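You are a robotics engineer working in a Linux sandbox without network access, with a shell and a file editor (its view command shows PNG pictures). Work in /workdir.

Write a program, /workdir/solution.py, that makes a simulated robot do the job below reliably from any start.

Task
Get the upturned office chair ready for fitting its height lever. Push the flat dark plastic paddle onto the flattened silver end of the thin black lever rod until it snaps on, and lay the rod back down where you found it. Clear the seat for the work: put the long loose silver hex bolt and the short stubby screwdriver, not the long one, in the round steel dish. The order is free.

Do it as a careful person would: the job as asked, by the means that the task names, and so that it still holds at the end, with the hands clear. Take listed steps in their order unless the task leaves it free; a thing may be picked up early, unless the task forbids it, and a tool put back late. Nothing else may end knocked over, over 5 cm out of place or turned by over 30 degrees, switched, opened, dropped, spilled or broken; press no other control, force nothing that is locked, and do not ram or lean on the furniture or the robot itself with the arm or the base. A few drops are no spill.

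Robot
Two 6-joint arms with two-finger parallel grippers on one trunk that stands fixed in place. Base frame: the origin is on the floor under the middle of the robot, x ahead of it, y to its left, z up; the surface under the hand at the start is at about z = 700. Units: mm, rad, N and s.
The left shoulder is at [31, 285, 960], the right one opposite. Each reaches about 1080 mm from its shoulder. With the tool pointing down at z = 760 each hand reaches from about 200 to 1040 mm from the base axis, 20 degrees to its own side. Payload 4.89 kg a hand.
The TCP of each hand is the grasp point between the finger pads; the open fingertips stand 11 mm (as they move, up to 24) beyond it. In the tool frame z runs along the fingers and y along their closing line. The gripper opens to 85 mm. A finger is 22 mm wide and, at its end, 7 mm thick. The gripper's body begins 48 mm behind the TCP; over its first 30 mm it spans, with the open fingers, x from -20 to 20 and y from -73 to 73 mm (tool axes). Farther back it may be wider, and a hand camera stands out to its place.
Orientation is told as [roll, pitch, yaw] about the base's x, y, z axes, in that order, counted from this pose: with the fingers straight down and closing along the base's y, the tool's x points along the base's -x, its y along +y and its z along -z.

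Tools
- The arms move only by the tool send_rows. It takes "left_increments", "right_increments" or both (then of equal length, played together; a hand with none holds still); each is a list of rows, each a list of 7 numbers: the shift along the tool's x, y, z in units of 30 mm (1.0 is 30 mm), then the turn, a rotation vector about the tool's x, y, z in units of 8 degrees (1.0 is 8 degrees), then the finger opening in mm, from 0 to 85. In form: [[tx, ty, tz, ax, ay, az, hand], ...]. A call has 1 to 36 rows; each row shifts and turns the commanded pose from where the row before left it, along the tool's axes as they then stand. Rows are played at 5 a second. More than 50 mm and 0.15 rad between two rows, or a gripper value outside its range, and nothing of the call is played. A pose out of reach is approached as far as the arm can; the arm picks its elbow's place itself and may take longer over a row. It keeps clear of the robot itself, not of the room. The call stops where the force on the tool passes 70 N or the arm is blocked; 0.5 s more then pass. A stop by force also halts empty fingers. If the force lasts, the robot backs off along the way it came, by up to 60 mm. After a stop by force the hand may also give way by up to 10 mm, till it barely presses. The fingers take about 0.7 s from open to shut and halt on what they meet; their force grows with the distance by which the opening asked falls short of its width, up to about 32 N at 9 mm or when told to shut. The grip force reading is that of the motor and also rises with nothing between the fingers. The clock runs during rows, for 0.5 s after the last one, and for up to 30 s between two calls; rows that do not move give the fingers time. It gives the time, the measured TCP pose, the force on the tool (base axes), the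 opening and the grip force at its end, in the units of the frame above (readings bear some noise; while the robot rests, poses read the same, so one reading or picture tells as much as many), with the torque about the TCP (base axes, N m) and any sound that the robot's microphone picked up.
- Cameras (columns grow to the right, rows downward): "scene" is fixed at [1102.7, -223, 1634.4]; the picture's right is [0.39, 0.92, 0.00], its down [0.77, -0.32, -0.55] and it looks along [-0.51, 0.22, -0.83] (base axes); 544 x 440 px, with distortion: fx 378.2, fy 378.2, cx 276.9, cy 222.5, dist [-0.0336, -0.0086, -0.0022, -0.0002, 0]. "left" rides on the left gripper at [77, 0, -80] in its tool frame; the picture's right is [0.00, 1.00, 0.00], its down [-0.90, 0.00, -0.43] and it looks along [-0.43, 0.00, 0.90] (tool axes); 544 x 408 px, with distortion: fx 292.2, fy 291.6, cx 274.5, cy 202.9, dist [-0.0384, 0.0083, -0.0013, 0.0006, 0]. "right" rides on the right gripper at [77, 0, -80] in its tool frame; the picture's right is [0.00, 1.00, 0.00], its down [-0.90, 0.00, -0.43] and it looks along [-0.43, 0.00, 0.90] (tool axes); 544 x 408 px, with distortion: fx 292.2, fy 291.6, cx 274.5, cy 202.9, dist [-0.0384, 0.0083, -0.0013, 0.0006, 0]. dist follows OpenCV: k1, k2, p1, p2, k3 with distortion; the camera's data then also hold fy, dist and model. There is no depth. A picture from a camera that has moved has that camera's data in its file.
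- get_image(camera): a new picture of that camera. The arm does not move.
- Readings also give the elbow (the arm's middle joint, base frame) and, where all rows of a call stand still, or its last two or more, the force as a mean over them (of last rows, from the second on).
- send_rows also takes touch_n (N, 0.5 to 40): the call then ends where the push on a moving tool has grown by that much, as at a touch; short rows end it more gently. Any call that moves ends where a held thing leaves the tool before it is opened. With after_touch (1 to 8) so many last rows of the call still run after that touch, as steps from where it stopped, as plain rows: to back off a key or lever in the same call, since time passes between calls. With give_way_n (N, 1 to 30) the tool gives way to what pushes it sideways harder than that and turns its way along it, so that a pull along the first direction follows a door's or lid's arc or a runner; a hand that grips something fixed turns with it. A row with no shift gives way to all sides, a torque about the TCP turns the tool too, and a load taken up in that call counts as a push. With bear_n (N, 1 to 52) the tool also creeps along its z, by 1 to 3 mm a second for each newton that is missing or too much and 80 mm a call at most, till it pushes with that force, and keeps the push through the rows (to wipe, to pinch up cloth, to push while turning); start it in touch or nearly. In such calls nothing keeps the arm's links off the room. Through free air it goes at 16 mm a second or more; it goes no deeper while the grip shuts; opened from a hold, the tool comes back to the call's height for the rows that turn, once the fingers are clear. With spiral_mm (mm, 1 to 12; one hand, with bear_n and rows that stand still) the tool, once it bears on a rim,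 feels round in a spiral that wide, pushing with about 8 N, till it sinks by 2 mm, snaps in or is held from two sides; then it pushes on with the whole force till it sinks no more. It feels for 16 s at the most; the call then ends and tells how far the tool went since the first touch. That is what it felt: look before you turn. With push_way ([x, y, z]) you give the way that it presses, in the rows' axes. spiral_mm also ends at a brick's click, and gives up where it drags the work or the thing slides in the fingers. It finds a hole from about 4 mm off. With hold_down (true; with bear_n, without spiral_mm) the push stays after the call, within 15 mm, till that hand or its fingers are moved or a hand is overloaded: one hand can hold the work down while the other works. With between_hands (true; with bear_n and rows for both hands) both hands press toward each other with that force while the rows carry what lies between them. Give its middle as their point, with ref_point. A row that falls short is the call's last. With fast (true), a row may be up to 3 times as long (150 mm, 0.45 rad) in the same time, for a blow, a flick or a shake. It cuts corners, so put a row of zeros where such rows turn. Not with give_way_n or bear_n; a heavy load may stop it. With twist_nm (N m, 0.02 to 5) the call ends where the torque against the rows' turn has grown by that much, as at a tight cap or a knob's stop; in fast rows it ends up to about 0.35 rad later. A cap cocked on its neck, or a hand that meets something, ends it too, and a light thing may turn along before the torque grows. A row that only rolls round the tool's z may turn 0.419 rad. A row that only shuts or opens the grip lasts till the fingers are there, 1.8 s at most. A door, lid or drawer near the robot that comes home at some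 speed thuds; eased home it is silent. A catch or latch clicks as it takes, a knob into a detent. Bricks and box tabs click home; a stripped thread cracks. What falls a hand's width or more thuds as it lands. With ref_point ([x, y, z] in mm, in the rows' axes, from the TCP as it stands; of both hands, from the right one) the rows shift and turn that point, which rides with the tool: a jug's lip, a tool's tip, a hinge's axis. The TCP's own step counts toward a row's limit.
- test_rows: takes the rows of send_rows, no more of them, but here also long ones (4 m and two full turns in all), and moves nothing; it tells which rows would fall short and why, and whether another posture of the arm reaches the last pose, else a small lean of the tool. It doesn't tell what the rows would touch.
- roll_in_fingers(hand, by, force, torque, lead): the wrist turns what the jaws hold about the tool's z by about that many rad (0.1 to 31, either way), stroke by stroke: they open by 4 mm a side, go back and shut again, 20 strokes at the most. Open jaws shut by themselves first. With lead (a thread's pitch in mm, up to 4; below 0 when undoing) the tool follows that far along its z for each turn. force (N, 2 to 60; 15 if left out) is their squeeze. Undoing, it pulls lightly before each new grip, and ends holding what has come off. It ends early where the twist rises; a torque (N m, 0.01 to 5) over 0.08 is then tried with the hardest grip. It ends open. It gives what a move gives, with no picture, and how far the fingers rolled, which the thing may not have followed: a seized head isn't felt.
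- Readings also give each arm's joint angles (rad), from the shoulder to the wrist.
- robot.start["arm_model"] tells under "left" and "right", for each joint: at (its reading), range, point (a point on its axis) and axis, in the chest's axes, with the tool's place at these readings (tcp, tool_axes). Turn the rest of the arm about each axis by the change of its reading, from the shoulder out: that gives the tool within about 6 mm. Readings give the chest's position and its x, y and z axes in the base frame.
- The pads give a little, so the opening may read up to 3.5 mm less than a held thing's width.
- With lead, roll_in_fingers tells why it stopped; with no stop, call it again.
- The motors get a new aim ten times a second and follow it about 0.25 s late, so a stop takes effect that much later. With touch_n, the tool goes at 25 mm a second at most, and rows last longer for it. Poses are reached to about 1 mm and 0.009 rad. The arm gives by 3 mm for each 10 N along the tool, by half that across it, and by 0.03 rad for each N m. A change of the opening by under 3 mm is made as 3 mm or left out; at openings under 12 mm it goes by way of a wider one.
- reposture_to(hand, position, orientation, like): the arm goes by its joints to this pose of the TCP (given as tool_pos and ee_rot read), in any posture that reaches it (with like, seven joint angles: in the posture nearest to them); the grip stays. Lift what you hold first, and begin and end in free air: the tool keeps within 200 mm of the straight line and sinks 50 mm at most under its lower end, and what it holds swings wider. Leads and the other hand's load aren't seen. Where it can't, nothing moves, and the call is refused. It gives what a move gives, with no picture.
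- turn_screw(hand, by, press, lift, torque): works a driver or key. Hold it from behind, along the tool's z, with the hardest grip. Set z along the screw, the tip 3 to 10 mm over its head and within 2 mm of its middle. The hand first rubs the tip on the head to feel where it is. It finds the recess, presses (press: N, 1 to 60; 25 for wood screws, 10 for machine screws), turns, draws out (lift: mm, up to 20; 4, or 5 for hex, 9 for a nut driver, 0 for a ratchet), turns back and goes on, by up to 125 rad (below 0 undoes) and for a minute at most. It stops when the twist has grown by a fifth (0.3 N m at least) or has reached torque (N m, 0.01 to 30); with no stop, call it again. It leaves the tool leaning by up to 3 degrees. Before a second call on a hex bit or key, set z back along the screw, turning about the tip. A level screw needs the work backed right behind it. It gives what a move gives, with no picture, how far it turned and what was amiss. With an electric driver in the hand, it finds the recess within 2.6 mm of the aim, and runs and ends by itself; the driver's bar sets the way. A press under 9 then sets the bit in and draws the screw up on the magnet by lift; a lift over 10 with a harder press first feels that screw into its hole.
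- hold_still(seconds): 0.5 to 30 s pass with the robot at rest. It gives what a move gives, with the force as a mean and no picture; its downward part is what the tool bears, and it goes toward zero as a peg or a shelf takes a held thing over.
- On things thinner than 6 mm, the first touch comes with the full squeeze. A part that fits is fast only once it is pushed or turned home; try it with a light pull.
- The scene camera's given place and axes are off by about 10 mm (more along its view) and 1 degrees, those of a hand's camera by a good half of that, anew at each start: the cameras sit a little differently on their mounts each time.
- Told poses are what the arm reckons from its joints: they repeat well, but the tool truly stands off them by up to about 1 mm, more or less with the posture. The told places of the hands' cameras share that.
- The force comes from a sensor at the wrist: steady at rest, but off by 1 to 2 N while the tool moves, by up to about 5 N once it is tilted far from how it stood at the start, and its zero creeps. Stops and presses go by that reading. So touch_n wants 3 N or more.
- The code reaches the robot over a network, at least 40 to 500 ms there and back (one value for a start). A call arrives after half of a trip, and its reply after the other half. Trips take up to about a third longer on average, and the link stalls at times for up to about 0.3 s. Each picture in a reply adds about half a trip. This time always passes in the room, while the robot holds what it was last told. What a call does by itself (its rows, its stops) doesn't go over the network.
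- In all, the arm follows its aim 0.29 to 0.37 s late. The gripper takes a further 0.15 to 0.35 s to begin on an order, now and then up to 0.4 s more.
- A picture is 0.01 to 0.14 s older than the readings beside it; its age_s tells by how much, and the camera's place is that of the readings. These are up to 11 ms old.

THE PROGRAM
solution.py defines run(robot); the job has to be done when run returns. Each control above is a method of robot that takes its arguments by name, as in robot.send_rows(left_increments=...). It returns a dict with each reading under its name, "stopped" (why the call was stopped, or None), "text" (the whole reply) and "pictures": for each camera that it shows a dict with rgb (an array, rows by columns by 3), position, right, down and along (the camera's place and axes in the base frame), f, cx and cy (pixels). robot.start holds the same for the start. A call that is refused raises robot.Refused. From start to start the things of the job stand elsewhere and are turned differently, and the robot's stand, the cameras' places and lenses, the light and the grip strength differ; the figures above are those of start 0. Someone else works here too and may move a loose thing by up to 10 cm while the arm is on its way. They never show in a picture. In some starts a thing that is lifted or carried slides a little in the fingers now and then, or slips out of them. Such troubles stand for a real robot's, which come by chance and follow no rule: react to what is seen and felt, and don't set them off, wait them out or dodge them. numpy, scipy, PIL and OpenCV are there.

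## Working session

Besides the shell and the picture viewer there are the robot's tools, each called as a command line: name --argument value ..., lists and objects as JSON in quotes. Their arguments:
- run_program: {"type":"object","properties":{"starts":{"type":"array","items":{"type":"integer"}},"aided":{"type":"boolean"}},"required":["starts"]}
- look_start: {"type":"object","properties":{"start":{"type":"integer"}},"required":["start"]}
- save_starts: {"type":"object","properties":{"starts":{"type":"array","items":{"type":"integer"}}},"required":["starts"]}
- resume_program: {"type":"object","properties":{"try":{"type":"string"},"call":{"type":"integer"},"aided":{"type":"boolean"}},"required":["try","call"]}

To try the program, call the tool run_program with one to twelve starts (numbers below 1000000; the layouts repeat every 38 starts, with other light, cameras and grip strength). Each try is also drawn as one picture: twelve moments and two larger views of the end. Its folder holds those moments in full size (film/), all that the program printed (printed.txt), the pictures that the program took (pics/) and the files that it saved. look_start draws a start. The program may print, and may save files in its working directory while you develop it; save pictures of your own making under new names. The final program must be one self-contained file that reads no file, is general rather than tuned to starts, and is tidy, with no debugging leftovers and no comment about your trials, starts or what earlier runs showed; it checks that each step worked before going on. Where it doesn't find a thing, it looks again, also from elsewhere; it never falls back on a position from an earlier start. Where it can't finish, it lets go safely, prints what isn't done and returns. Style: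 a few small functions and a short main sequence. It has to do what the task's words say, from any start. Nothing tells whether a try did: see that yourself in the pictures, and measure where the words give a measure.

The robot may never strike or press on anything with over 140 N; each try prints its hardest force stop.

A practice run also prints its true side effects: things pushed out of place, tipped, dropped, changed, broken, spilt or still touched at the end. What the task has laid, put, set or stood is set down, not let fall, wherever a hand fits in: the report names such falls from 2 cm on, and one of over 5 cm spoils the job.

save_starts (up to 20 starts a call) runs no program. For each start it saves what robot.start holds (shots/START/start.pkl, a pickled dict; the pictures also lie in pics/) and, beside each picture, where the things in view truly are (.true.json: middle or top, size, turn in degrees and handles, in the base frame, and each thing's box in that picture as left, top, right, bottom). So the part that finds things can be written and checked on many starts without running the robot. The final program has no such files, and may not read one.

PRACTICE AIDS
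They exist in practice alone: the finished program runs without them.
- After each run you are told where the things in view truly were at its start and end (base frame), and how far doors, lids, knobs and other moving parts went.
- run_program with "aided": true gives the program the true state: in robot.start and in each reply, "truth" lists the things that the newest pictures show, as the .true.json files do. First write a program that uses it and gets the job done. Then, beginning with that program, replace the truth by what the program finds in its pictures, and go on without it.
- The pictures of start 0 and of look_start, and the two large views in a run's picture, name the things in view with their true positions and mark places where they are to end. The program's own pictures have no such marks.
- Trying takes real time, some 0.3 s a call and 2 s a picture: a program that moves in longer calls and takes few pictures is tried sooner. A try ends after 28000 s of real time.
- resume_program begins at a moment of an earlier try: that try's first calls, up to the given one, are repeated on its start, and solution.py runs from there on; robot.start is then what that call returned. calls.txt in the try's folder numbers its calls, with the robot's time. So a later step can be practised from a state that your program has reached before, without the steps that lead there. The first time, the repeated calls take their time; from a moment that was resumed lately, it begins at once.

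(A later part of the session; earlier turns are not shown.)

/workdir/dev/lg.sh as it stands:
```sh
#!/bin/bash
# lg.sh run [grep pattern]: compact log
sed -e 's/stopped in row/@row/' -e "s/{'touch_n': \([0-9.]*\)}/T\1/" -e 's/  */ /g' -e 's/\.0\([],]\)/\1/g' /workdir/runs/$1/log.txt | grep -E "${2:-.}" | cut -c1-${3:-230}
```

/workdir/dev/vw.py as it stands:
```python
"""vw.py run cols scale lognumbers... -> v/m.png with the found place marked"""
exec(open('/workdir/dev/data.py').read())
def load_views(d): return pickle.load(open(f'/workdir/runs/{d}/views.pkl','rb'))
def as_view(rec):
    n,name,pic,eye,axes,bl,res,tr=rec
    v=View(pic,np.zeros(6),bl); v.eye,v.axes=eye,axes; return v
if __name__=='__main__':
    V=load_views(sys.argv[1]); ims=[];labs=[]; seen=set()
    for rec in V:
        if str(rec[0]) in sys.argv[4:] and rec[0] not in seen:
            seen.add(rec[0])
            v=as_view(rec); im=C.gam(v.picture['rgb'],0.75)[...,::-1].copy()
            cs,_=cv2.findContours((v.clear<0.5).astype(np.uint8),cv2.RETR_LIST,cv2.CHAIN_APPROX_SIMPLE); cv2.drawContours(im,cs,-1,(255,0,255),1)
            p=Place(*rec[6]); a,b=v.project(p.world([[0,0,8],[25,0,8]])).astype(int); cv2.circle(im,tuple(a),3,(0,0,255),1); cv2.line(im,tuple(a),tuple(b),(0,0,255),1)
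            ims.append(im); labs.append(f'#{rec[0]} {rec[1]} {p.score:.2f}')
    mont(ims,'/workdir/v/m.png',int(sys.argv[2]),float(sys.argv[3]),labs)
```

run_program --starts '[124,125,126,127,128,129,130,131,132,133,134,161]'

```text
start 124: the program ran to its end; ended at 325 s after 144 calls; force stops 0; side effects: none; picture: runs/027_start124/film.png
truly, at the start (base frame, mm): height lever rod middle [536.0, -24.0, 708.0], turned -90.0 degrees; hex bolt middle [981.0, 363.0, 779.0], turned -155.0 degrees; steel parts dish middle [677.0, 375.0, 721.0], turned -43.0 degrees; stubby screwdriver middle [990.0, 44.0, 786.0], turned -66.0 degrees; lever paddle middle [591.0, -200.0, 707.0], turned -90.0 degrees; castor middle [843.0, 290.0, 1229.0], turned -90.0 degrees; third castor wheel middle [843.0, 287.0, 1245.0], turned to -0.0 degrees (shut 0.0, open 360.0); sponge middle [745.0, -310.0, 716.0]
truly, at the end (base frame, mm): height lever rod middle [539.0, -22.0, 708.0], turned -90.0 degrees; hex bolt middle [699.0, 379.0, 723.0], turned -120.0 degrees; steel parts dish middle [677.0, 375.0, 721.0], turned -43.0 degrees; stubby screwdriver middle [661.0, 381.0, 730.0], turned -75.0 degrees
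truly, parts that move: third castor wheel turns from 0 (shut) to 360 (open) degrees: -0 at the start, -0 to -0 on the way, -0 at the end; tool drawer slides from 0 (shut) to 330 (open) mm: 0 at the start, 0 to 0 on the way, 0 at the end; worn castor wheel turns from 0 (shut) to 360 (open) degrees: -0 at the start, -0 to -0 on the way, -0 at the end; tilt tension knob turns from 0 (shut) to 2160 (open) degrees: 720 at the start, 720 to 720 on the way, 720 at the end; gas lift socket turns from 0 (shut) to 12 (open) degrees: -0 at the start, -0 to -0 on the way, -0 at the end; gas lift column slides from 0 (shut) to 100 (open) mm: 69.2 at the start, 69.2 to 69.4 on the way, 69.4 at the end; lever keeper screw turns from 0 (shut) to 1080 (open) degrees: 0 at the start, 0 to 0 on the way, 0 at the end; keeper tab washer turns from 0 (shut) to 180 (open) degrees: -0 at the start, -0 to -0 on the way, -0 at the end

start 125: the program ran to its end; ended at 453 s after 181 calls; force stops 0; side effects: none; picture: runs/027_start125/film.png
truly, at the start (base frame, mm): height lever rod middle [536.0, -24.0, 708.0], turned -90.0 degrees; hex bolt middle [929.0, 245.0, 779.0], turned -85.0 degrees; steel parts dish middle [630.0, 369.0, 721.0], turned 55.0 degrees; stubby screwdriver middle [1012.0, 163.0, 786.0], turned 144.0 degrees; castor middle [843.0, 290.0, 1229.0], turned -90.0 degrees; third castor wheel middle [843.0, 287.0, 1245.0], turned to -0.0 degrees (shut 0.0, open 360.0); lever paddle middle [591.0, -200.0, 707.0], turned -90.0 degrees; sponge middle [745.0, -310.0, 716.0]
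truly, at the end (base frame, mm): height lever rod middle [537.0, -25.0, 708.0], turned -90.0 degrees; hex bolt middle [645.0, 355.0, 723.0], turned -92.0 degrees; steel parts dish middle [630.0, 369.0, 721.0], turned 55.0 degrees; stubby screwdriver middle [615.0, 374.0, 730.0], turned 90.0 degrees
truly, parts that move: third castor wheel turns from 0 (shut) to 360 (open) degrees: -0 at the start, -0 to -0 on the way, -0 at the end; tool drawer slides from 0 (shut) to 330 (open) mm: 0 at the start, 0 to 0 on the way, 0 at the end; worn castor wheel turns from 0 (shut) to 360 (open) degrees: -0 at the start, -0 to -0 on the way, 0 at the end; tilt tension knob turns from 0 (shut) to 2160 (open) degrees: 720 at the start, 720 to 720 on the way, 720 at the end; gas lift socket turns from 0 (shut) to 12 (open) degrees: -0 at the start, -0 to -0 on the way, -0 at the end; lever keeper screw turns from 0 (shut) to 1080 (open) degrees: 0 at the start, 0 to 0 on the way, 0 at the end; gas lift column slides from 0 (shut) to 100 (open) mm: 69.2 at the start, 69.2 to 69.4 on the way, 69.4 at the end; keeper tab washer turns from 0 (shut) to 180 (open) degrees: -0 at the start, -0 to -0 on the way, -0 at the end

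start 126: the program ran to its end; ended at 335 s after 140 calls; force stops 0; side effects: none; picture: runs/027_start126/film.png
truly, at the start (base frame, mm): height lever rod middle [536.0, -74.0, 708.0], turned -90.0 degrees; hex bolt middle [964.0, 285.0, 779.0], turned -10.0 degrees; steel parts dish middle [544.0, 238.0, 721.0], turned 173.0 degrees; stubby screwdriver middle [942.0, 61.0, 786.0], turned -161.0 degrees; castor middle [843.0, 240.0, 1229.0], turned -90.0 degrees; third castor wheel middle [843.0, 237.0, 1245.0], turned to -0.0 degrees (shut 0.0, open 360.0); lever paddle middle [591.0, -250.0, 707.0], turned -90.0 degrees; worn castor middle [941.0, -74.0, 1229.0], turned -90.0 degrees; worn castor wheel middle [941.0, -77.0, 1245.0], turned to -0.0 degrees (shut 0.0, open 360.0); sponge middle [745.0, -360.0, 716.0]
truly, at the end (base frame, mm): height lever rod middle [538.0, -75.0, 708.0], turned -90.0 degrees; hex bolt middle [563.0, 236.0, 723.0], turned -61.0 degrees; steel parts dish middle [544.0, 238.0, 721.0], turned 173.0 degrees; stubby screwdriver middle [529.0, 243.0, 730.0], turned 90.0 degrees
truly, parts that move: third castor wheel turns from 0 (shut) to 360 (open) degrees: -0 at the start, -0 to -0 on the way, -0 at the end; worn castor wheel turns from 0 (shut) to 360 (open) degrees: -0 at the start, -0 to -0 on the way, -0 at the end; tool drawer slides from 0 (shut) to 330 (open) mm: 0 at the start, 0 to 0 on the way, 0 at the end; tilt tension knob turns from 0 (shut) to 2160 (open) degrees: 720 at the start, 720 to 720 on the way, 720 at the end; gas lift socket turns from 0 (shut) to 12 (open) degrees: -0 at the start, -0 to -0 on the way, -0 at the end; lever keeper screw turns from 0 (shut) to 1080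 (open) degrees: 0 at the start, 0 to 0 on the way, 0 at the end; keeper tab washer turns from 0 (shut) to 180 (open) degrees: -0 at the start, -0 to -0 on the way, -0 at the end; five-star base turns from 0 (shut) to 360 (open) degrees: -0 at the start, -0 to -0 on the way, -0 at the end

start 127: the program ran to its end; ended at 304 s after 138 calls; force stops 0; side effects: none; picture: runs/027_start127/film.png
truly, at the start (base frame, mm): height lever rod middle [586.0, -24.0, 708.0], turned -90.0 degrees; hex bolt middle [1015.0, 429.0, 779.0], turned 13.0 degrees; steel parts dish middle [664.0, 419.0, 721.0], turned 66.0 degrees; stubby screwdriver middle [1045.0, 229.0, 786.0], turned -64.0 degrees; lever paddle middle [641.0, -200.0, 707.0], turned -90.0 degrees; castor middle [893.0, 290.0, 1229.0], turned -90.0 degrees; third castor wheel middle [893.0, 287.0, 1245.0], turned to -0.0 degrees (shut 0.0, open 360.0)
truly, at the end (base frame, mm): height lever rod middle [587.0, -24.0, 708.0], turned -90.0 degrees; hex bolt middle [681.0, 417.0, 723.0], turned 43.0 degrees; steel parts dish middle [664.0, 419.0, 721.0], turned 66.0 degrees; stubby screwdriver middle [656.0, 433.0, 730.0], turned -119.0 degrees
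truly, parts that move: third castor wheel turns from 0 (shut) to 360 (open) degrees: -0 at the start, -0 to -0 on the way, -0 at the end; tool drawer slides from 0 (shut) to 330 (open) mm: 0 at the start, 0 to 0 on the way, 0 at the end; worn castor wheel turns from 0 (shut) to 360 (open) degrees: -0 at the start, -0 to -0 on the way, -0 at the end; tilt tension knob turns from 0 (shut) to 2160 (open) degrees: 720 at the start, 720 to 720 on the way, 720 at the end; gas lift socket turns from 0 (shut) to 12 (open) degrees: -0 at the start, -0 to -0 on the way, -0 at the end; lever keeper screw turns from 0 (shut) to 1080 (open) degrees: 0 at the start, 0 to 0 on the way, 0 at the end; keeper tab washer turns from 0 (shut) to 180 (open) degrees: -0 at the start, -0 to -0 on the way, -0 at the end; gas lift column slides from 0 (shut) to 100 (open) mm: 69.2 at the start, 69.2 to 69.4 on the way, 69.4 at the end

start 128: the program ran to its end; ended at 298 s after 134 calls; force stops 0; side effects: none; picture: runs/027_start128/film.png
truly, at the start (base frame, mm): height lever rod middle [586.0, -24.0, 708.0], turned -90.0 degrees; hex bolt middle [1018.0, 221.0, 779.0], turned 164.0 degrees; steel parts dish middle [713.0, 107.0, 721.0], turned -116.0 degrees; stubby screwdriver middle [1007.0, 96.0, 786.0], turned -63.0 degrees; lever paddle middle [641.0, -200.0, 707.0], turned -90.0 degrees; sponge middle [795.0, -310.0, 716.0]; castor middle [893.0, 290.0, 1229.0], turned -90.0 degrees; third castor wheel middle [893.0, 287.0, 1245.0], turned to -0.0 degrees (shut 0.0, open 360.0); cross-head screwdriver middle [1053.0, -194.0, 711.0], turned -22.0 degrees; worn castor middle [991.0, -24.0, 1229.0], turned -90.0 degrees
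truly, at the end (base frame, mm): height lever rod middle [588.0, -26.0, 708.0], turned -90.0 degrees; hex bolt middle [734.0, 107.0, 723.0], turned 119.0 degrees; steel parts dish middle [713.0, 107.0, 721.0], turned -116.0 degrees; stubby screwdriver middle [695.0, 103.0, 730.0], turned -49.0 degrees
truly, parts that move: third castor wheel turns from 0 (shut) to 360 (open) degrees: -0 at the start, -0 to -0 on the way, -0 at the end; tool drawer slides from 0 (shut) to 330 (open) mm: 0 at the start, 0 to 0 on the way, 0 at the end; worn castor wheel turns from 0 (shut) to 360 (open) degrees: -0 at the start, -0 to -0 on the way, -0 at the end; tilt tension knob turns from 0 (shut) to 2160 (open) degrees: 720 at the start, 720 to 720 on the way, 720 at the end; gas lift socket turns from 0 (shut) to 12 (open) degrees: -0 at the start, -0 to -0 on the way, -0 at the end; lever keeper screw turns from 0 (shut) to 1080 (open) degrees: 0 at the start, 0 to 0 on the way, 0 at the end; keeper tab washer turns from 0 (shut) to 180 (open) degrees: -0 at the start, -0 to -0 on the way, -0 at the end; five-star base turns from 0 (shut) to 360 (open) degrees: -0 at the start, -0 to -0 on the way, -0 at the end

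start 129: the program ran to its end; ended at 325 s after 139 calls; force stops 0; side effects: none; picture: runs/027_start129/film.png
truly, at the start (base frame, mm): height lever rod middle [536.0, -124.0, 708.0], turned -90.0 degrees; hex bolt middle [1021.0, 113.0, 779.0], turned -112.0 degrees; steel parts dish middle [643.0, 246.0, 721.0], turned -97.0 degrees; stubby screwdriver middle [993.0, 0.0, 786.0], turned -110.0 degrees; castor middle [843.0, 190.0, 1229.0], turned -90.0 degrees; third castor wheel middle [843.0, 187.0, 1245.0], turned to -0.0 degrees (shut 0.0, open 360.0); lever paddle middle [591.0, -300.0, 707.0], turned -90.0 degrees; sponge middle [745.0, -410.0, 716.0]; worn castor middle [941.0, -124.0, 1229.0], turned -90.0 degrees; worn castor wheel middle [941.0, -127.0, 1245.0], turned to -0.0 degrees (shut 0.0, open 360.0)
truly, at the end (base frame, mm): height lever rod middle [538.0, -127.0, 708.0], turned -90.0 degrees; hex bolt middle [648.0, 255.0, 723.0], turned -122.0 degrees; steel parts dish middle [643.0, 246.0, 721.0], turned -97.0 degrees; stubby screwdriver middle [669.0, 223.0, 730.0], turned -122.0 degrees
truly, parts that move: third castor wheel turns from 0 (shut) to 360 (open) degrees: -0 at the start, -0 to -0 on the way, -0 at the end; worn castor wheel turns from 0 (shut) to 360 (open) degrees: -0 at the start, -0 to -0 on the way, -0 at the end; tool drawer slides from 0 (shut) to 330 (open) mm: 0 at the start, 0 to 0 on the way, 0 at the end; tilt tension knob turns from 0 (shut) to 2160 (open) degrees: 720 at the start, 720 to 720 on the way, 720 at the end; gas lift socket turns from 0 (shut) to 12 (open) degrees: -0 at the start, -0 to -0 on the way, -0 at the end; lever keeper screw turns from 0 (shut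) to 1080 (open) degrees: 0 at the start, 0 to 0 on the way, 0 at the end; keeper tab washer turns from 0 (shut) to 180 (open) degrees: -0 at the start, -0 to -0 on the way, -0 at the end; gas lift column slides from 0 (shut) to 100 (open) mm: 69.2 at the start, 69.2 to 69.4 on the way, 69.4 at the end

start 130: the program ran to its end; ended at 321 s after 147 calls; force stops 0; side effects: none; picture: runs/027_start130/film.png
truly, at the start (base frame, mm): height lever rod middle [536.0, -24.0, 708.0], turned -90.0 degrees; hex bolt middle [883.0, 354.0, 779.0], turned -173.0 degrees; steel parts dish middle [542.0, 93.0, 721.0], turned 101.0 degrees; stubby screwdriver middle [954.0, 154.0, 786.0], turned -164.0 degrees; castor middle [843.0, 290.0, 1229.0], turned -90.0 degrees; third castor wheel middle [843.0, 287.0, 1245.0], turned to -0.0 degrees (shut 0.0, open 360.0); lever paddle middle [591.0, -200.0, 707.0], turned -90.0 degrees; sponge middle [745.0, -310.0, 716.0]
truly, at the end (base frame, mm): height lever rod middle [537.0, -25.0, 708.0], turned -90.0 degrees; hex bolt middle [561.0, 106.0, 723.0], turned 90.0 degrees; steel parts dish middle [542.0, 93.0, 721.0], turned 101.0 degrees; stubby screwdriver middle [528.0, 89.0, 730.0], turned -60.0 degrees
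truly, parts that move: third castor wheel turns from 0 (shut) to 360 (open) degrees: -0 at the start, -0 to -0 on the way, -0 at the end; tool drawer slides from 0 (shut) to 330 (open) mm: 0 at the start, 0 to 0 on the way, 0 at the end; worn castor wheel turns from 0 (shut) to 360 (open) degrees: -0 at the start, -0 to -0 on the way, -0 at the end; lever keeper screw turns from 0 (shut) to 1080 (open) degrees: 0 at the start, 0 to 0 on the way, 0 at the end; keeper tab washer turns from 0 (shut) to 180 (open) degrees: -0 at the start, -0 to -0 on the way, -0 at the end; gas lift socket turns from 0 (shut) to 12 (open) degrees: -0 at the start, -0 to -0 on the way, -0 at the end; gas lift column slides from 0 (shut) to 100 (open) mm: 69.2 at the start, 69.2 to 69.4 on the way, 69.4 at the end; tilt tension knob turns from 0 (shut) to 2160 (open) degrees: 720 at the start, 720 to 720 on the way, 720 at the end

start 131: the program ran to its end; ended at 316 s after 136 calls; force stops 0; side effects: none; picture: runs/027_start131/film.png
truly, at the start (base frame, mm): height lever rod middle [586.0, -24.0, 708.0], turned -90.0 degrees; hex bolt middle [997.0, 198.0, 779.0], turned 10.0 degrees; steel parts dish middle [600.0, 89.0, 721.0], turned 5.0 degrees; stubby screwdriver middle [995.0, 290.0, 786.0], turned -179.0 degrees; sponge middle [795.0, -310.0, 716.0]; lever paddle middle [641.0, -200.0, 707.0], turned -90.0 degrees; castor middle [893.0, 290.0, 1229.0], turned -90.0 degrees; third castor wheel middle [893.0, 287.0, 1245.0], turned to -0.0 degrees (shut 0.0, open 360.0); parts drawer middle [667.0, -370.0, 591.0], slid to 0.0 (shut 0.0, open 330.0); spray bottle middle [830.0, -660.0, 835.0], turned 10.0 degrees; cross-head screwdriver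 middle [1053.0, -194.0, 711.0], turned -22.0 degrees
truly, at the end (base frame, mm): height lever rod middle [587.0, -25.0, 708.0], turned -90.0 degrees; hex bolt middle [619.0, 92.0, 723.0], turned 58.0 degrees; steel parts dish middle [600.0, 89.0, 721.0], turned 5.0 degrees; stubby screwdriver middle [585.0, 89.0, 730.0], turned -90.0 degrees
truly, parts that move: third castor wheel turns from 0 (shut) to 360 (open) degrees: -0 at the start, -0 to -0 on the way, 0 at the end; parts drawer slides from 0 (shut) to 330 (open) mm: 0 at the start, 0 to 0 on the way, 0 at the end; tool drawer slides from 0 (shut) to 330 (open) mm: 0 at the start, 0 to 0 on the way, 0 at the end; worn castor wheel turns from 0 (shut) to 360 (open) degrees: -0 at the start, -0 to -0 on the way, -0 at the end; tilt tension knob turns from 0 (shut) to 2160 (open) degrees: 720 at the start, 720 to 720 on the way, 720 at the end; gas lift socket turns from 0 (shut) to 12 (open) degrees: -0 at the start, -0 to -0 on the way, -0 at the end; lever keeper screw turns from 0 (shut) to 1080 (open) degrees: 0 at the start, 0 to 0 on the way, 0 at the end; keeper tab washer turns from 0 (shut) to 180 (open) degrees: -0 at the start, -0 to -0 on the way, -0 at the end

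start 132: the program ran to its end; ended at 447 s after 205 calls; force stops 0; side effects: none; picture: runs/027_start132/film.png
truly, at the start (base frame, mm): height lever rod middle [586.0, -74.0, 708.0], turned -90.0 degrees; hex bolt middle [1028.0, 145.0, 779.0], turned 70.0 degrees; steel parts dish middle [573.0, 289.0, 721.0], turned 93.0 degrees; stubby screwdriver middle [1034.0, -3.0, 786.0], turned -77.0 degrees; lever paddle middle [641.0, -250.0, 707.0], turned -90.0 degrees; castor middle [893.0, 240.0, 1229.0], turned -90.0 degrees; third castor wheel middle [893.0, 237.0, 1245.0], turned to -0.0 degrees (shut 0.0, open 360.0); sponge middle [795.0, -360.0, 716.0]
truly, at the end (base frame, mm): height lever rod middle [586.0, -74.0, 708.0], turned -90.0 degrees; hex bolt middle [592.0, 286.0, 720.0], turned -153.0 degrees; steel parts dish middle [573.0, 289.0, 721.0], turned 93.0 degrees; stubby screwdriver middle [558.0, 298.0, 730.0], turned -120.0 degrees
truly, parts that move: third castor wheel turns from 0 (shut) to 360 (open) degrees: -0 at the start, -0 to -0 on the way, -0 at the end; tool drawer slides from 0 (shut) to 330 (open) mm: 0 at the start, 0 to 0 on the way, 0 at the end; worn castor wheel turns from 0 (shut) to 360 (open) degrees: 0 at the start, 0 to 0 on the way, -0 at the end; tilt tension knob turns from 0 (shut) to 2160 (open) degrees: 720 at the start, 720 to 720 on the way, 720 at the end; gas lift socket turns from 0 (shut) to 12 (open) degrees: -0 at the start, -0 to -0 on the way, -0 at the end; lever keeper screw turns from 0 (shut) to 1080 (open) degrees: 0 at the start, 0 to 0 on the way, 0 at the end; keeper tab washer turns from 0 (shut) to 180 (open) degrees: -0 at the start, -0 to -0 on the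 way, -0 at the end; gas lift column slides from 0 (shut) to 100 (open) mm: 69.2 at the start, 69.2 to 69.4 on the way, 69.4 at the end

start 133: the program ran to its end; ended at 446 s after 193 calls; force stops 0; side effects: none; picture: runs/027_start133/film.png
truly, at the start (base frame, mm): height lever rod middle [486.0, -74.0, 708.0], turned -90.0 degrees; hex bolt middle [872.0, 286.0, 779.0], turned -152.0 degrees; steel parts dish middle [525.0, 156.0, 721.0], turned -23.0 degrees; stubby screwdriver middle [971.0, 19.0, 786.0], turned -69.0 degrees; castor middle [793.0, 240.0, 1229.0], turned -90.0 degrees; third castor wheel middle [793.0, 237.0, 1245.0], turned to -0.0 degrees (shut 0.0, open 360.0); lever paddle middle [541.0, -250.0, 707.0], turned -90.0 degrees; worn castor middle [891.0, -74.0, 1229.0], turned -90.0 degrees; sponge middle [695.0, -360.0, 716.0]; worn castor wheel middle [891.0, -77.0, 1245.0], turned to -0.0 degrees (shut 0.0, open 360.0); cross-head screwdriver middle [953.0, -244.0, 711.0], turned -22.0 degrees; near left plate screw middle [957.0, 246.0, 767.0], turned -75.0 degrees; tilt tension knob middle [1035.0, 247.0, 864.0], turned to 720.0 degrees (shut 0.0, open 2160.0); gas lift column middle [1058.0, 165.0, 1090.0], slid to 69.2 (shut 0.0, open 100.0)
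truly, at the end (base frame, mm): height lever rod middle [484.0, -75.0, 708.0], turned -90.0 degrees; hex bolt middle [546.0, 166.0, 723.0], turned 149.0 degrees; steel parts dish middle [525.0, 156.0, 721.0], turned -23.0 degrees; stubby screwdriver middle [516.0, 142.0, 730.0], turned -45.0 degrees
truly, parts that move: third castor wheel turns from 0 (shut) to 360 (open) degrees: -0 at the start, -0 to -0 on the way, -0 at the end; worn castor wheel turns from 0 (shut) to 360 (open) degrees: -0 at the start, -0 to -0 on the way, -0 at the end; tilt tension knob turns from 0 (shut) to 2160 (open) degrees: 720 at the start, 720 to 720 on the way, 720 at the end; gas lift column slides from 0 (shut) to 100 (open) mm: 69.2 at the start, 69.2 to 69.4 on the way, 69.4 at the end; tool drawer slides from 0 (shut) to 330 (open) mm: 0 at the start, 0 to 0 on the way, 0 at the end; gas lift socket turns from 0 (shut) to 12 (open) degrees: -0 at the start, -0 to -0 on the way, -0 at the end; keeper tab washer turns from 0 (shut) to 180 (open) degrees: -0 at the start, -0 to -0 on the way, -0 at the end; lever keeper screw turns from 0 (shut) to 1080 (open) degrees: 0 at the start, 0 to 0 on the way, 0 at the end

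start 134: the program ran to its end; ended at 759 s after 378 calls; force stops 1, the hardest at 70 N; side effects: none; picture: runs/027_start134/film.png
truly, at the start (base frame, mm): height lever rod middle [536.0, -74.0, 708.0], turned -90.0 degrees; hex bolt middle [1013.0, 142.0, 779.0], turned -71.0 degrees; steel parts dish middle [618.0, 309.0, 721.0], turned -44.0 degrees; stubby screwdriver middle [968.0, -17.0, 786.0], turned -178.0 degrees; castor middle [843.0, 240.0, 1229.0], turned -90.0 degrees; lever paddle middle [591.0, -250.0, 707.0], turned -90.0 degrees; third castor wheel middle [843.0, 237.0, 1245.0], turned to -0.0 degrees (shut 0.0, open 360.0); sponge middle [745.0, -360.0, 716.0]; near left plate screw middle [1007.0, 246.0, 767.0], turned -75.0 degrees; tilt tension knob middle [1085.0, 247.0, 864.0], turned to 720.0 degrees (shut 0.0, open 2160.0); tool drawer middle [617.0, 114.0, 591.0], slid to 0.0 (shut 0.0, open 330.0)
truly, at the end (base frame, mm): height lever rod middle [539.0, -76.0, 708.0], turned -90.0 degrees; hex bolt middle [634.0, 311.0, 723.0], turned -76.0 degrees; steel parts dish middle [618.0, 309.0, 721.0], turned -44.0 degrees; stubby screwdriver middle [613.0, 293.0, 730.0], turned -30.0 degrees
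truly, parts that move: third castor wheel turns from 0 (shut) to 360 (open) degrees: -0 at the start, -0 to -0 on the way, -0 at the end; tilt tension knob turns from 0 (shut) to 2160 (open) degrees: 720 at the start, 720 to 720 on the way, 720 at the end; tool drawer slides from 0 (shut) to 330 (open) mm: 0 at the start, 0 to 0 on the way, 0 at the end; worn castor wheel turns from 0 (shut) to 360 (open) degrees: -0 at the start, -0 to -0 on the way, -0 at the end; gas lift socket turns from 0 (shut) to 12 (open) degrees: -0 at the start, -0 to -0 on the way, -0 at the end; gas lift column slides from 0 (shut) to 100 (open) mm: 69.2 at the start, 69.2 to 69.4 on the way, 69.4 at the end; lever keeper screw turns from 0 (shut) to 1080 (open) degrees: 0 at the start, 0 to 0 on the way, 0 at the end; keeper tab washer turns from 0 (shut) to 180 (open) degrees: -0 at the start, -0 to -0 on the way, -0 at the end

start 161: the program ran to its end; ended at 402 s after 183 calls; force stops 0; side effects: none; picture: runs/027_start161/film.png
truly, at the start (base frame, mm): height lever rod middle [397.0, -8.0, 708.0], turned -135.0 degrees; hex bolt middle [868.0, -54.0, 779.0], turned -148.0 degrees; steel parts dish middle [792.0, 215.0, 721.0], turned -153.0 degrees; stubby screwdriver middle [968.0, -424.0, 786.0], turned -23.0 degrees; worn castor wheel middle [682.0, -296.0, 1245.0], turned to -0.0 degrees (shut 0.0, open 360.0); castor middle [915.0, -528.0, 1229.0], turned -135.0 degrees; first castor wheel middle [913.0, -531.0, 1245.0], turned to -0.0 degrees (shut 0.0, open 360.0); gas lift column middle [971.0, -243.0, 1090.0], slid to 69.2 (shut 0.0, open 100.0); five-star base middle [971.0, -243.0, 1168.0], turned to -0.0 degrees (shut 0.0,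 open 360.0); cross-head screwdriver middle [608.0, -457.0, 711.0], turned -67.0 degrees; near right plate screw middle [858.0, -288.0, 767.0], turned -120.0 degrees; lever keeper screw middle [920.0, -233.0, 792.0], turned to 0.0 degrees (shut 0.0, open 1080.0); keeper tab washer middle [925.0, -233.0, 789.0], turned to -0.0 degrees (shut 0.0, open 180.0); gas lift socket middle [985.0, -217.0, 849.0], turned to -0.0 degrees (shut 0.0, open 12.0); tool drawer middle [588.0, 69.0, 591.0], slid to 0.0 (shut 0.0, open 330.0); far right plate screw middle [990.0, -363.0, 767.0], turned -120.0 degrees
truly, at the end (base frame, mm): height lever rod middle [399.0, -7.0, 708.0], turned -135.0 degrees; hex bolt middle [789.0, 191.0, 723.0], turned -4.0 degrees; steel parts dish middle [792.0, 215.0, 721.0], turned -153.0 degrees; stubby screwdriver middle [786.0, 230.0, 730.0], turned 12.0 degrees; worn castor wheel middle [682.0, -296.0, 1245.0], turned to 0.0 degrees (shut 0.0, open 360.0); worn castor middle [684.0, -293.0, 1229.0], turned -135.0 degrees
truly, parts that move: worn castor wheel turns from 0 (shut) to 360 (open) degrees: -0 at the start, -0 to -0 on the way, 0 at the end; first castor wheel turns from 0 (shut) to 360 (open) degrees: -0 at the start, -0 to -0 on the way, -0 at the end; gas lift column slides from 0 (shut) to 100 (open) mm: 69.2 at the start, 69.2 to 69.4 on the way, 69.4 at the end; five-star base turns from 0 (shut) to 360 (open) degrees: -0 at the start, -0 to -0 on the way, -0 at the end; lever keeper screw turns from 0 (shut) to 1080 (open) degrees: 0 at the start, 0 to 0 on the way, 0 at the end; keeper tab washer turns from 0 (shut) to 180 (open) degrees: -0 at the start, -0 to -0 on the way, -0 at the end; gas lift socket turns from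 0 (shut) to 12 (open) degrees: -0 at the start, -0 to -0 on the way, -0 at the end; tool drawer slides from 0 (shut) to 330 (open) mm: 0 at the start, 0 to 0 on the way, 0 at the end
```

```bash
cd /workdir; for s in 124 125 126 127 128 129 130 131 132 133 161; do echo "$s: $(dev/lg.sh 027_start$s 'PRINT|pushed|fast' 90 | sed 's/PRINT Trouble: //' | tr '\n' '|')"; done; dev/lg.sh 027_start134 '.' 230 | grep -E 'PICK|PRINT|PUSH|plan|left the tool|pushed|fast|bear_n|force|sight (rod|paddle|lever) r130' | head -70
```

```text
124: pushed True|fast True|PRINT Done.|
125: the stubby does not sit between the fingers.|the stubby does not sit between the fingers.|the stubby does not sit between the fingers.|pushed True|fast True|PRINT Done.|
126: pushed True|fast True|PRINT Done.|
127: pushed True|fast True|PRINT Done.|
128: pushed True|fast True|PRINT Done.|
129: pushed True|fast True|PRINT Done.|
130: pushed True|fast True|PRINT Done.|
131: pushed True|fast True|PRINT Done.|
132: the bolt does not come to rest in the dish.|pushed True|fast True|PRINT Done.|
133: pushed False|fast False|the paddle did not go on.|pushed True|fast True|PRINT Done.|
161: the bolt does not sit between the fingers.|pushed True|fast True|PRINT Done.|
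#39 PICK bolt left tilt30 roll0 sk0 (0, 6, 58, 76, 90, 30.0) hv90 c51
#62 PICK stubby right tilt30 roll0 sk0 (-20, 15, 32, 52, 0, 0.0) hv90 c16
 #85 sight rod r130 (534.9,-75.1,700 y-0.4 s0.94) 
 #89 sight paddle r130 (592,-250.6,700 y-0.5 s0.78) 
plan left [ 30. -60. 45. 20.] depth None
#89 PICK rod left tilt10 roll0 sk0 (-20, 7.2, 8, 30, 0, 0.0) hv90 c15
#98 PICK paddle right tilt0 roll0 sk0 (-12, 7, 46, 66, 0, 0.0) hv90 c3
#106 PUSH (564.5,-135.3,745 y19.6 s0.00)
 #110 t286 right 10r {'bear_n': 22, 'spiral_mm': 4} [ 561.9 -137.6 764.2] F [-6.5 -0.7 0. ] gap 46.0 28.4 the right tool went since the first touch: [2.6, -0.8, 3.8]
 #112 t291 right 10r {'bear_n': 25, 'spiral_mm': 4} [ 569. -134.4 763.8] F [-0.7 0.4 -0.1] gap 46.0 28.9 the right tool went since the first touch: [8.5, 4.4, -0.6] heard: snap @row 10 (right hand): it sank and bears again, or is 
pushed True
fast True
 #128 sight lever r130 (537.5,-74.1,700 y-0.9 s0.90) 
 #273 t545 left 10r [919.9 576.6 844.1] F [-0.9 -1.1 -0.9] gap 85.2 0.1 stops so far: 1, the hardest at 70 N @row 10 (left hand): the force on the tool passed its limit at 70 N (the readings are from after the stop)
PRINT Trouble: the left hand did not arrive: @row 10 (left hand): the force on the tool passed its limit at 70 N (the readings are from after the stop); the commanded pose is now the measured one.
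 #377 sight lever r130 (537.2,-74.3,700 y-0.8 s0.91) 
PRINT Done.
```

```bash
cd /workdir; dev/lg.sh 027_start134 '.' 130 | sed -n '/#128 sight/,$p' | grep -E 'sight (bolt|stubby|dish)|PRINT|#273' | awk '{printf "%s | ", $0} END{print ""}' | sed 's/sight //g' | fold -w 4000; dev/lg.sh 027_start134 '#(5[0-9]|7[5-9]|8[0-2]) sight' 100
```

```text
 #130 dish r130 (619.2,309.8,700 y0.0 s0.81)  |  #134 bolt r130 (590.8,323.1,714 y-25.5 s0.82)  |  #138 bolt r130 (577,319.8,714 y47.9 s0.70)  |  #142 bolt r130 (673,315.7,714 y-86.3 s0.77)  |  #146 bolt r130 (589.1,326.7,714 y-0.3 s0.65)  |  #148 bolt r260 (527.3,303,700 y88.6 s0.50)  |  #150 bolt r260 (605.2,254.4,714 y-10.2 s0.81)  |  #154 bolt r130 (591.1,323.1,714 y-22.4 s0.73)  |  #158 bolt r130 (673.8,310,714 y-92.3 s0.77)  |  #162 bolt r130 (605.1,254.4,714 y-18.2 s0.70)  |  #166 bolt r130 (585.4,324.3,714 y2.5 s0.68)  |  #168 bolt r260 (691.9,320.4,700 y99.6 s0.52)  |  #170 bolt r260 (664.4,377,700 y-44.5 s0.66)  |  #172 bolt r260 (436.3,203.3,700 y-96.4 s0.80)  |  #176 bolt r130 (427,190.1,700 y85.1 s0.49)  |  #178 bolt r260 (977,440.5,700 y10.3 s0.55)  |  #180 bolt r260 (438.5,175.3,700 y-96.7 s0.81)  |  #184 bolt r130 (427.7,166.8,700 y85.1 s0.52)  |  #186 bolt r260 (153.4,616.2,700 y173.8 s0.51)  |  #188 bolt r260 (923.2,398.6,770 y15.2 s0.68)  |  #192 bolt r130 (869.8,318.1,770 y-160.4 s0.49)  |  #195 bolt r260 (434.2,61,700 y-85.2 s0.77)  |  #199 bolt r130 (427.5,78,700 y92.3 s0.45)  |  #201 bolt r260 (944.8,-225.3,700 y-20.5 s0.53)  |  #204 bolt r260 (1017.2,229.4,770 y13.4 s0.49)  |  #206 bolt r260 (1028.3,404.1,770 y79.4 s0.41)  |  #209 bolt r260 (413.4,-2.9,700 y94.6 s0.76)  |  #213 bolt r130 (416.1,48,700 y93.8 s0.44)  |  #216 bolt r260 (1038.5,46,770 y21.5 s0.37)  |  #219 bolt r260 (422.7,-396.2,700 y-99.7 s0.82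)  |  #223 bolt r130 (420.2,-429.2,700 y92.9 s0.52)  |  #225 bolt r260 (890.3,-632,700 y-149.6 s0.64)  |  #227 bolt r260 (425.5,-440.5,700 y93.6 s0.83)  |  #231 bolt r130 (420.3,-438.9,700 y84.4 s0.46)  |  #234 bolt r260 (415.9,172.1,700 y94.1 s0.82)  |  #238 bolt r130 (419.1,147.5,700 y93.5 s0.65)  |  #242 bolt r130 (423.9,166.7,700 y99.6 s0.55)  |  #246 bolt r130 (425.7,152.2,700 y-99.6 s0.54)  |  #248 bolt r260 (584,295.3,714 y-20.8 s0.84)  |  #252 bolt r130 (593,290.6,714 y154.2 s0.75)  |  #256 bolt r130 (673.8,308.4,714 y-95.4 s0.73)  |  #260 bolt r130 (584,323.8,714 y3.1 s0.69)  |  #264 bolt r130 (636.1,306.7,714 y-70.5 s0.78)  |  #266 bolt r260 (376,272.5,700 y-169.7 s0.52)  |  #268 bolt r260 (534.8,258.6,700 y-68.7 s0.52)  |  #270 bolt r260 (615.2,510.9,700 y-2.4 s0.66)  |  #272 bolt r260 (975.6,570.7,700 y-131.9 s0.83)  |  #273 t545 left 10r [919.9 576.6 844.1] F [-0.9 -1.1 -0.9] gap 85.2 0.1 stops so far: 1, the hardest at 70 N @row 10 (left hand):  | PRINT Trouble: the left hand did not arrive: @row 10 (left hand): the force on the tool passed its limit at 70 N (the readings are | #273 RECOVER |  #276 dish r130 (616.5,310.7,700 y0.0 s0.79)  |  #278 bolt r260 (870.2,318.1,770 y-161.1 s0.50)  |  #281 bolt r260 (937,10.1,770 y106.2 s0.47)  |  #284 bolt r260 (1000.7,430.1,770 y10.9 s0.67)  |  #287 bolt r260 (1040.5,47.7,770 y19.3 s0.37)  |  #290 bolt r260 (433.6,64,700 y-96.8 s0.75)  |  #294 bolt r130 (426.5,75.8,700 y91.6 s0.46)  |  #296 bolt r260 (655.7,404.1,700 y-20.0 s0.69)  |  #301 bolt r130 (711.2,321.8,700 y118.5 s0.35)  |  #304 bolt r260 (424.1,-396.1,700 y-97.2 s0.79)  |  #308 bolt r130 (421.2,-429,700 y93.1 s0.52)  |  #311 bolt r260 (418.3,218.4,700 y-100.0 s0.85)  |  #315 bolt r130 (429.9,134,700 y88.5 s0.50)  |  #318 bolt r260 (943.9,-213.9,700 y-19.6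 s0.56)  |  #321 bolt r260 (1010.7,440.4,700 y10.2 s0.63)  |  #324 bolt r260 (899.1,-625,700 y-147.9 s0.62)  |  #327 bolt r260 (1015.8,452.3,700 y-160.9 s0.64)  |  #330 bolt r260 (412.8,56.2,700 y-89.0 s0.75)  |  #334 bolt r130 (417.1,70.3,700 y84.0 s0.65)  |  #338 bolt r130 (422.2,55,700 y-104.8 s0.51)  |  #340 bolt r260 (419.5,136.9,700 y-94.4 s0.78)  |  #344 bolt r130 (431.2,102.9,700 y83.2 s0.47)  |  #346 bolt r260 (413,-354.6,700 y-95.7 s0.77)  |  #350 bolt r130 (416.8,-390.3,700 y95.8 s0.53)  |  #353 bolt r260 (408.4,272.7,700 y91.0 s0.74)  |  #357 bolt r130 (415.6,147.2,700 y-86.7 s0.70)  |  #361 bolt r130 (423,167,700 y100.1 s0.55)  |  #365 bolt r130 (427,154,700 y-96.1 s0.51)  |  #367 bolt r260 (584.3,293,714 y-18.9 s0.82)  
|  #371 bolt r130 (585.1,291.7,714 y-20.1 s0.76)  |  #373 dish r130 (620.3,310,700 y0.0 s0.77)  |  #375 stubby r130 (611.9,293.2,714 y-30.3 s0.89)  | PRINT Done. | 
 #58 sight bolt r130 (633.2,310.7,714 y-75.5 s0.87) 
 #81 sight stubby r130 (613.3,292.5,714 y-31.3 s0.86) 
```

View /workdir/runs/027_start134/film.png

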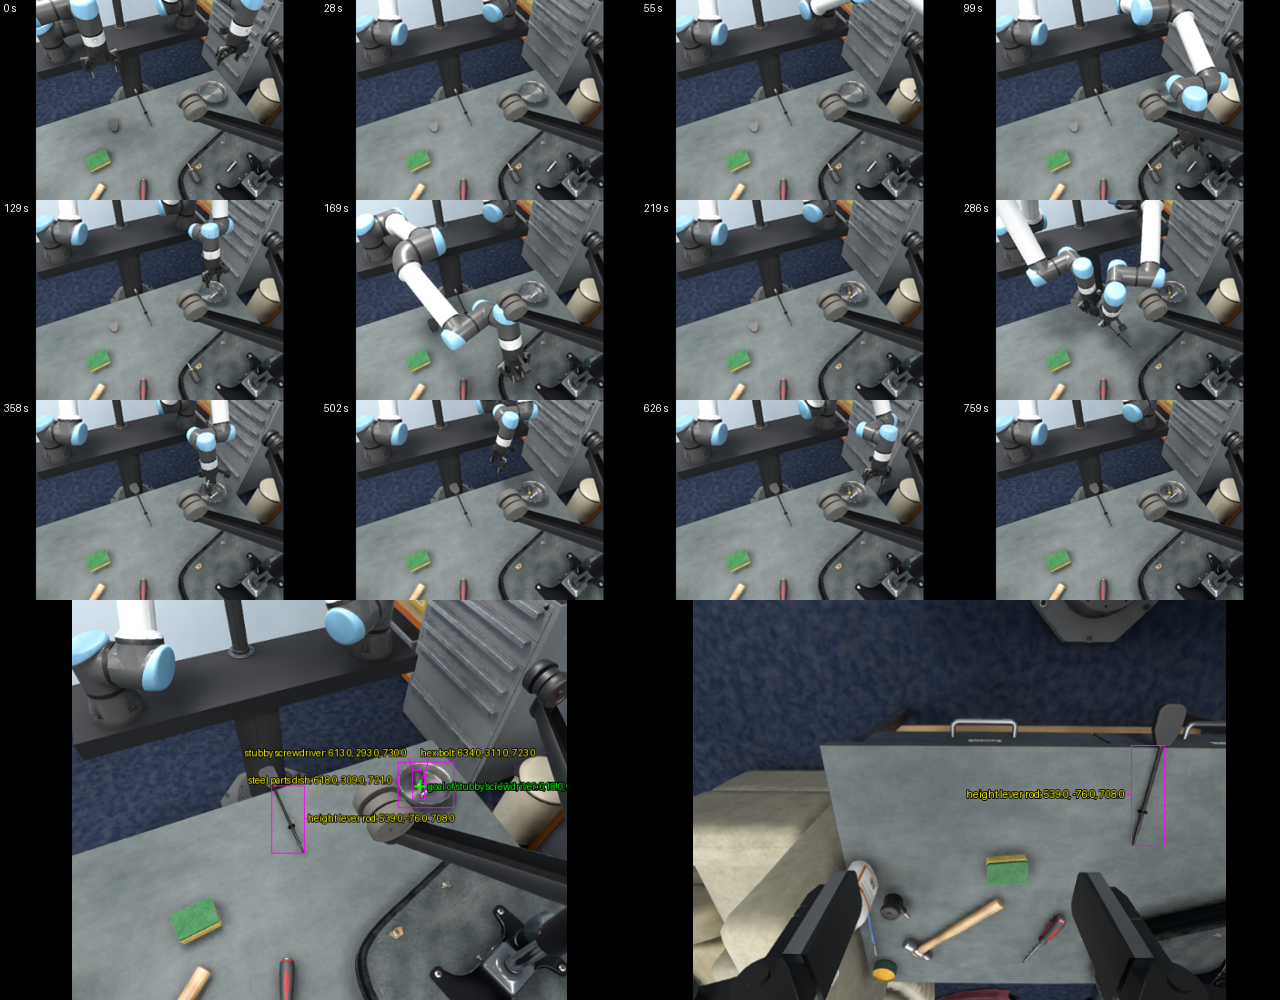

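```bash
cd /workdir; python3 dev/vw.py 027_start134 3 0.8 134 138 142 264 270 272
```

```text
(no output)
```

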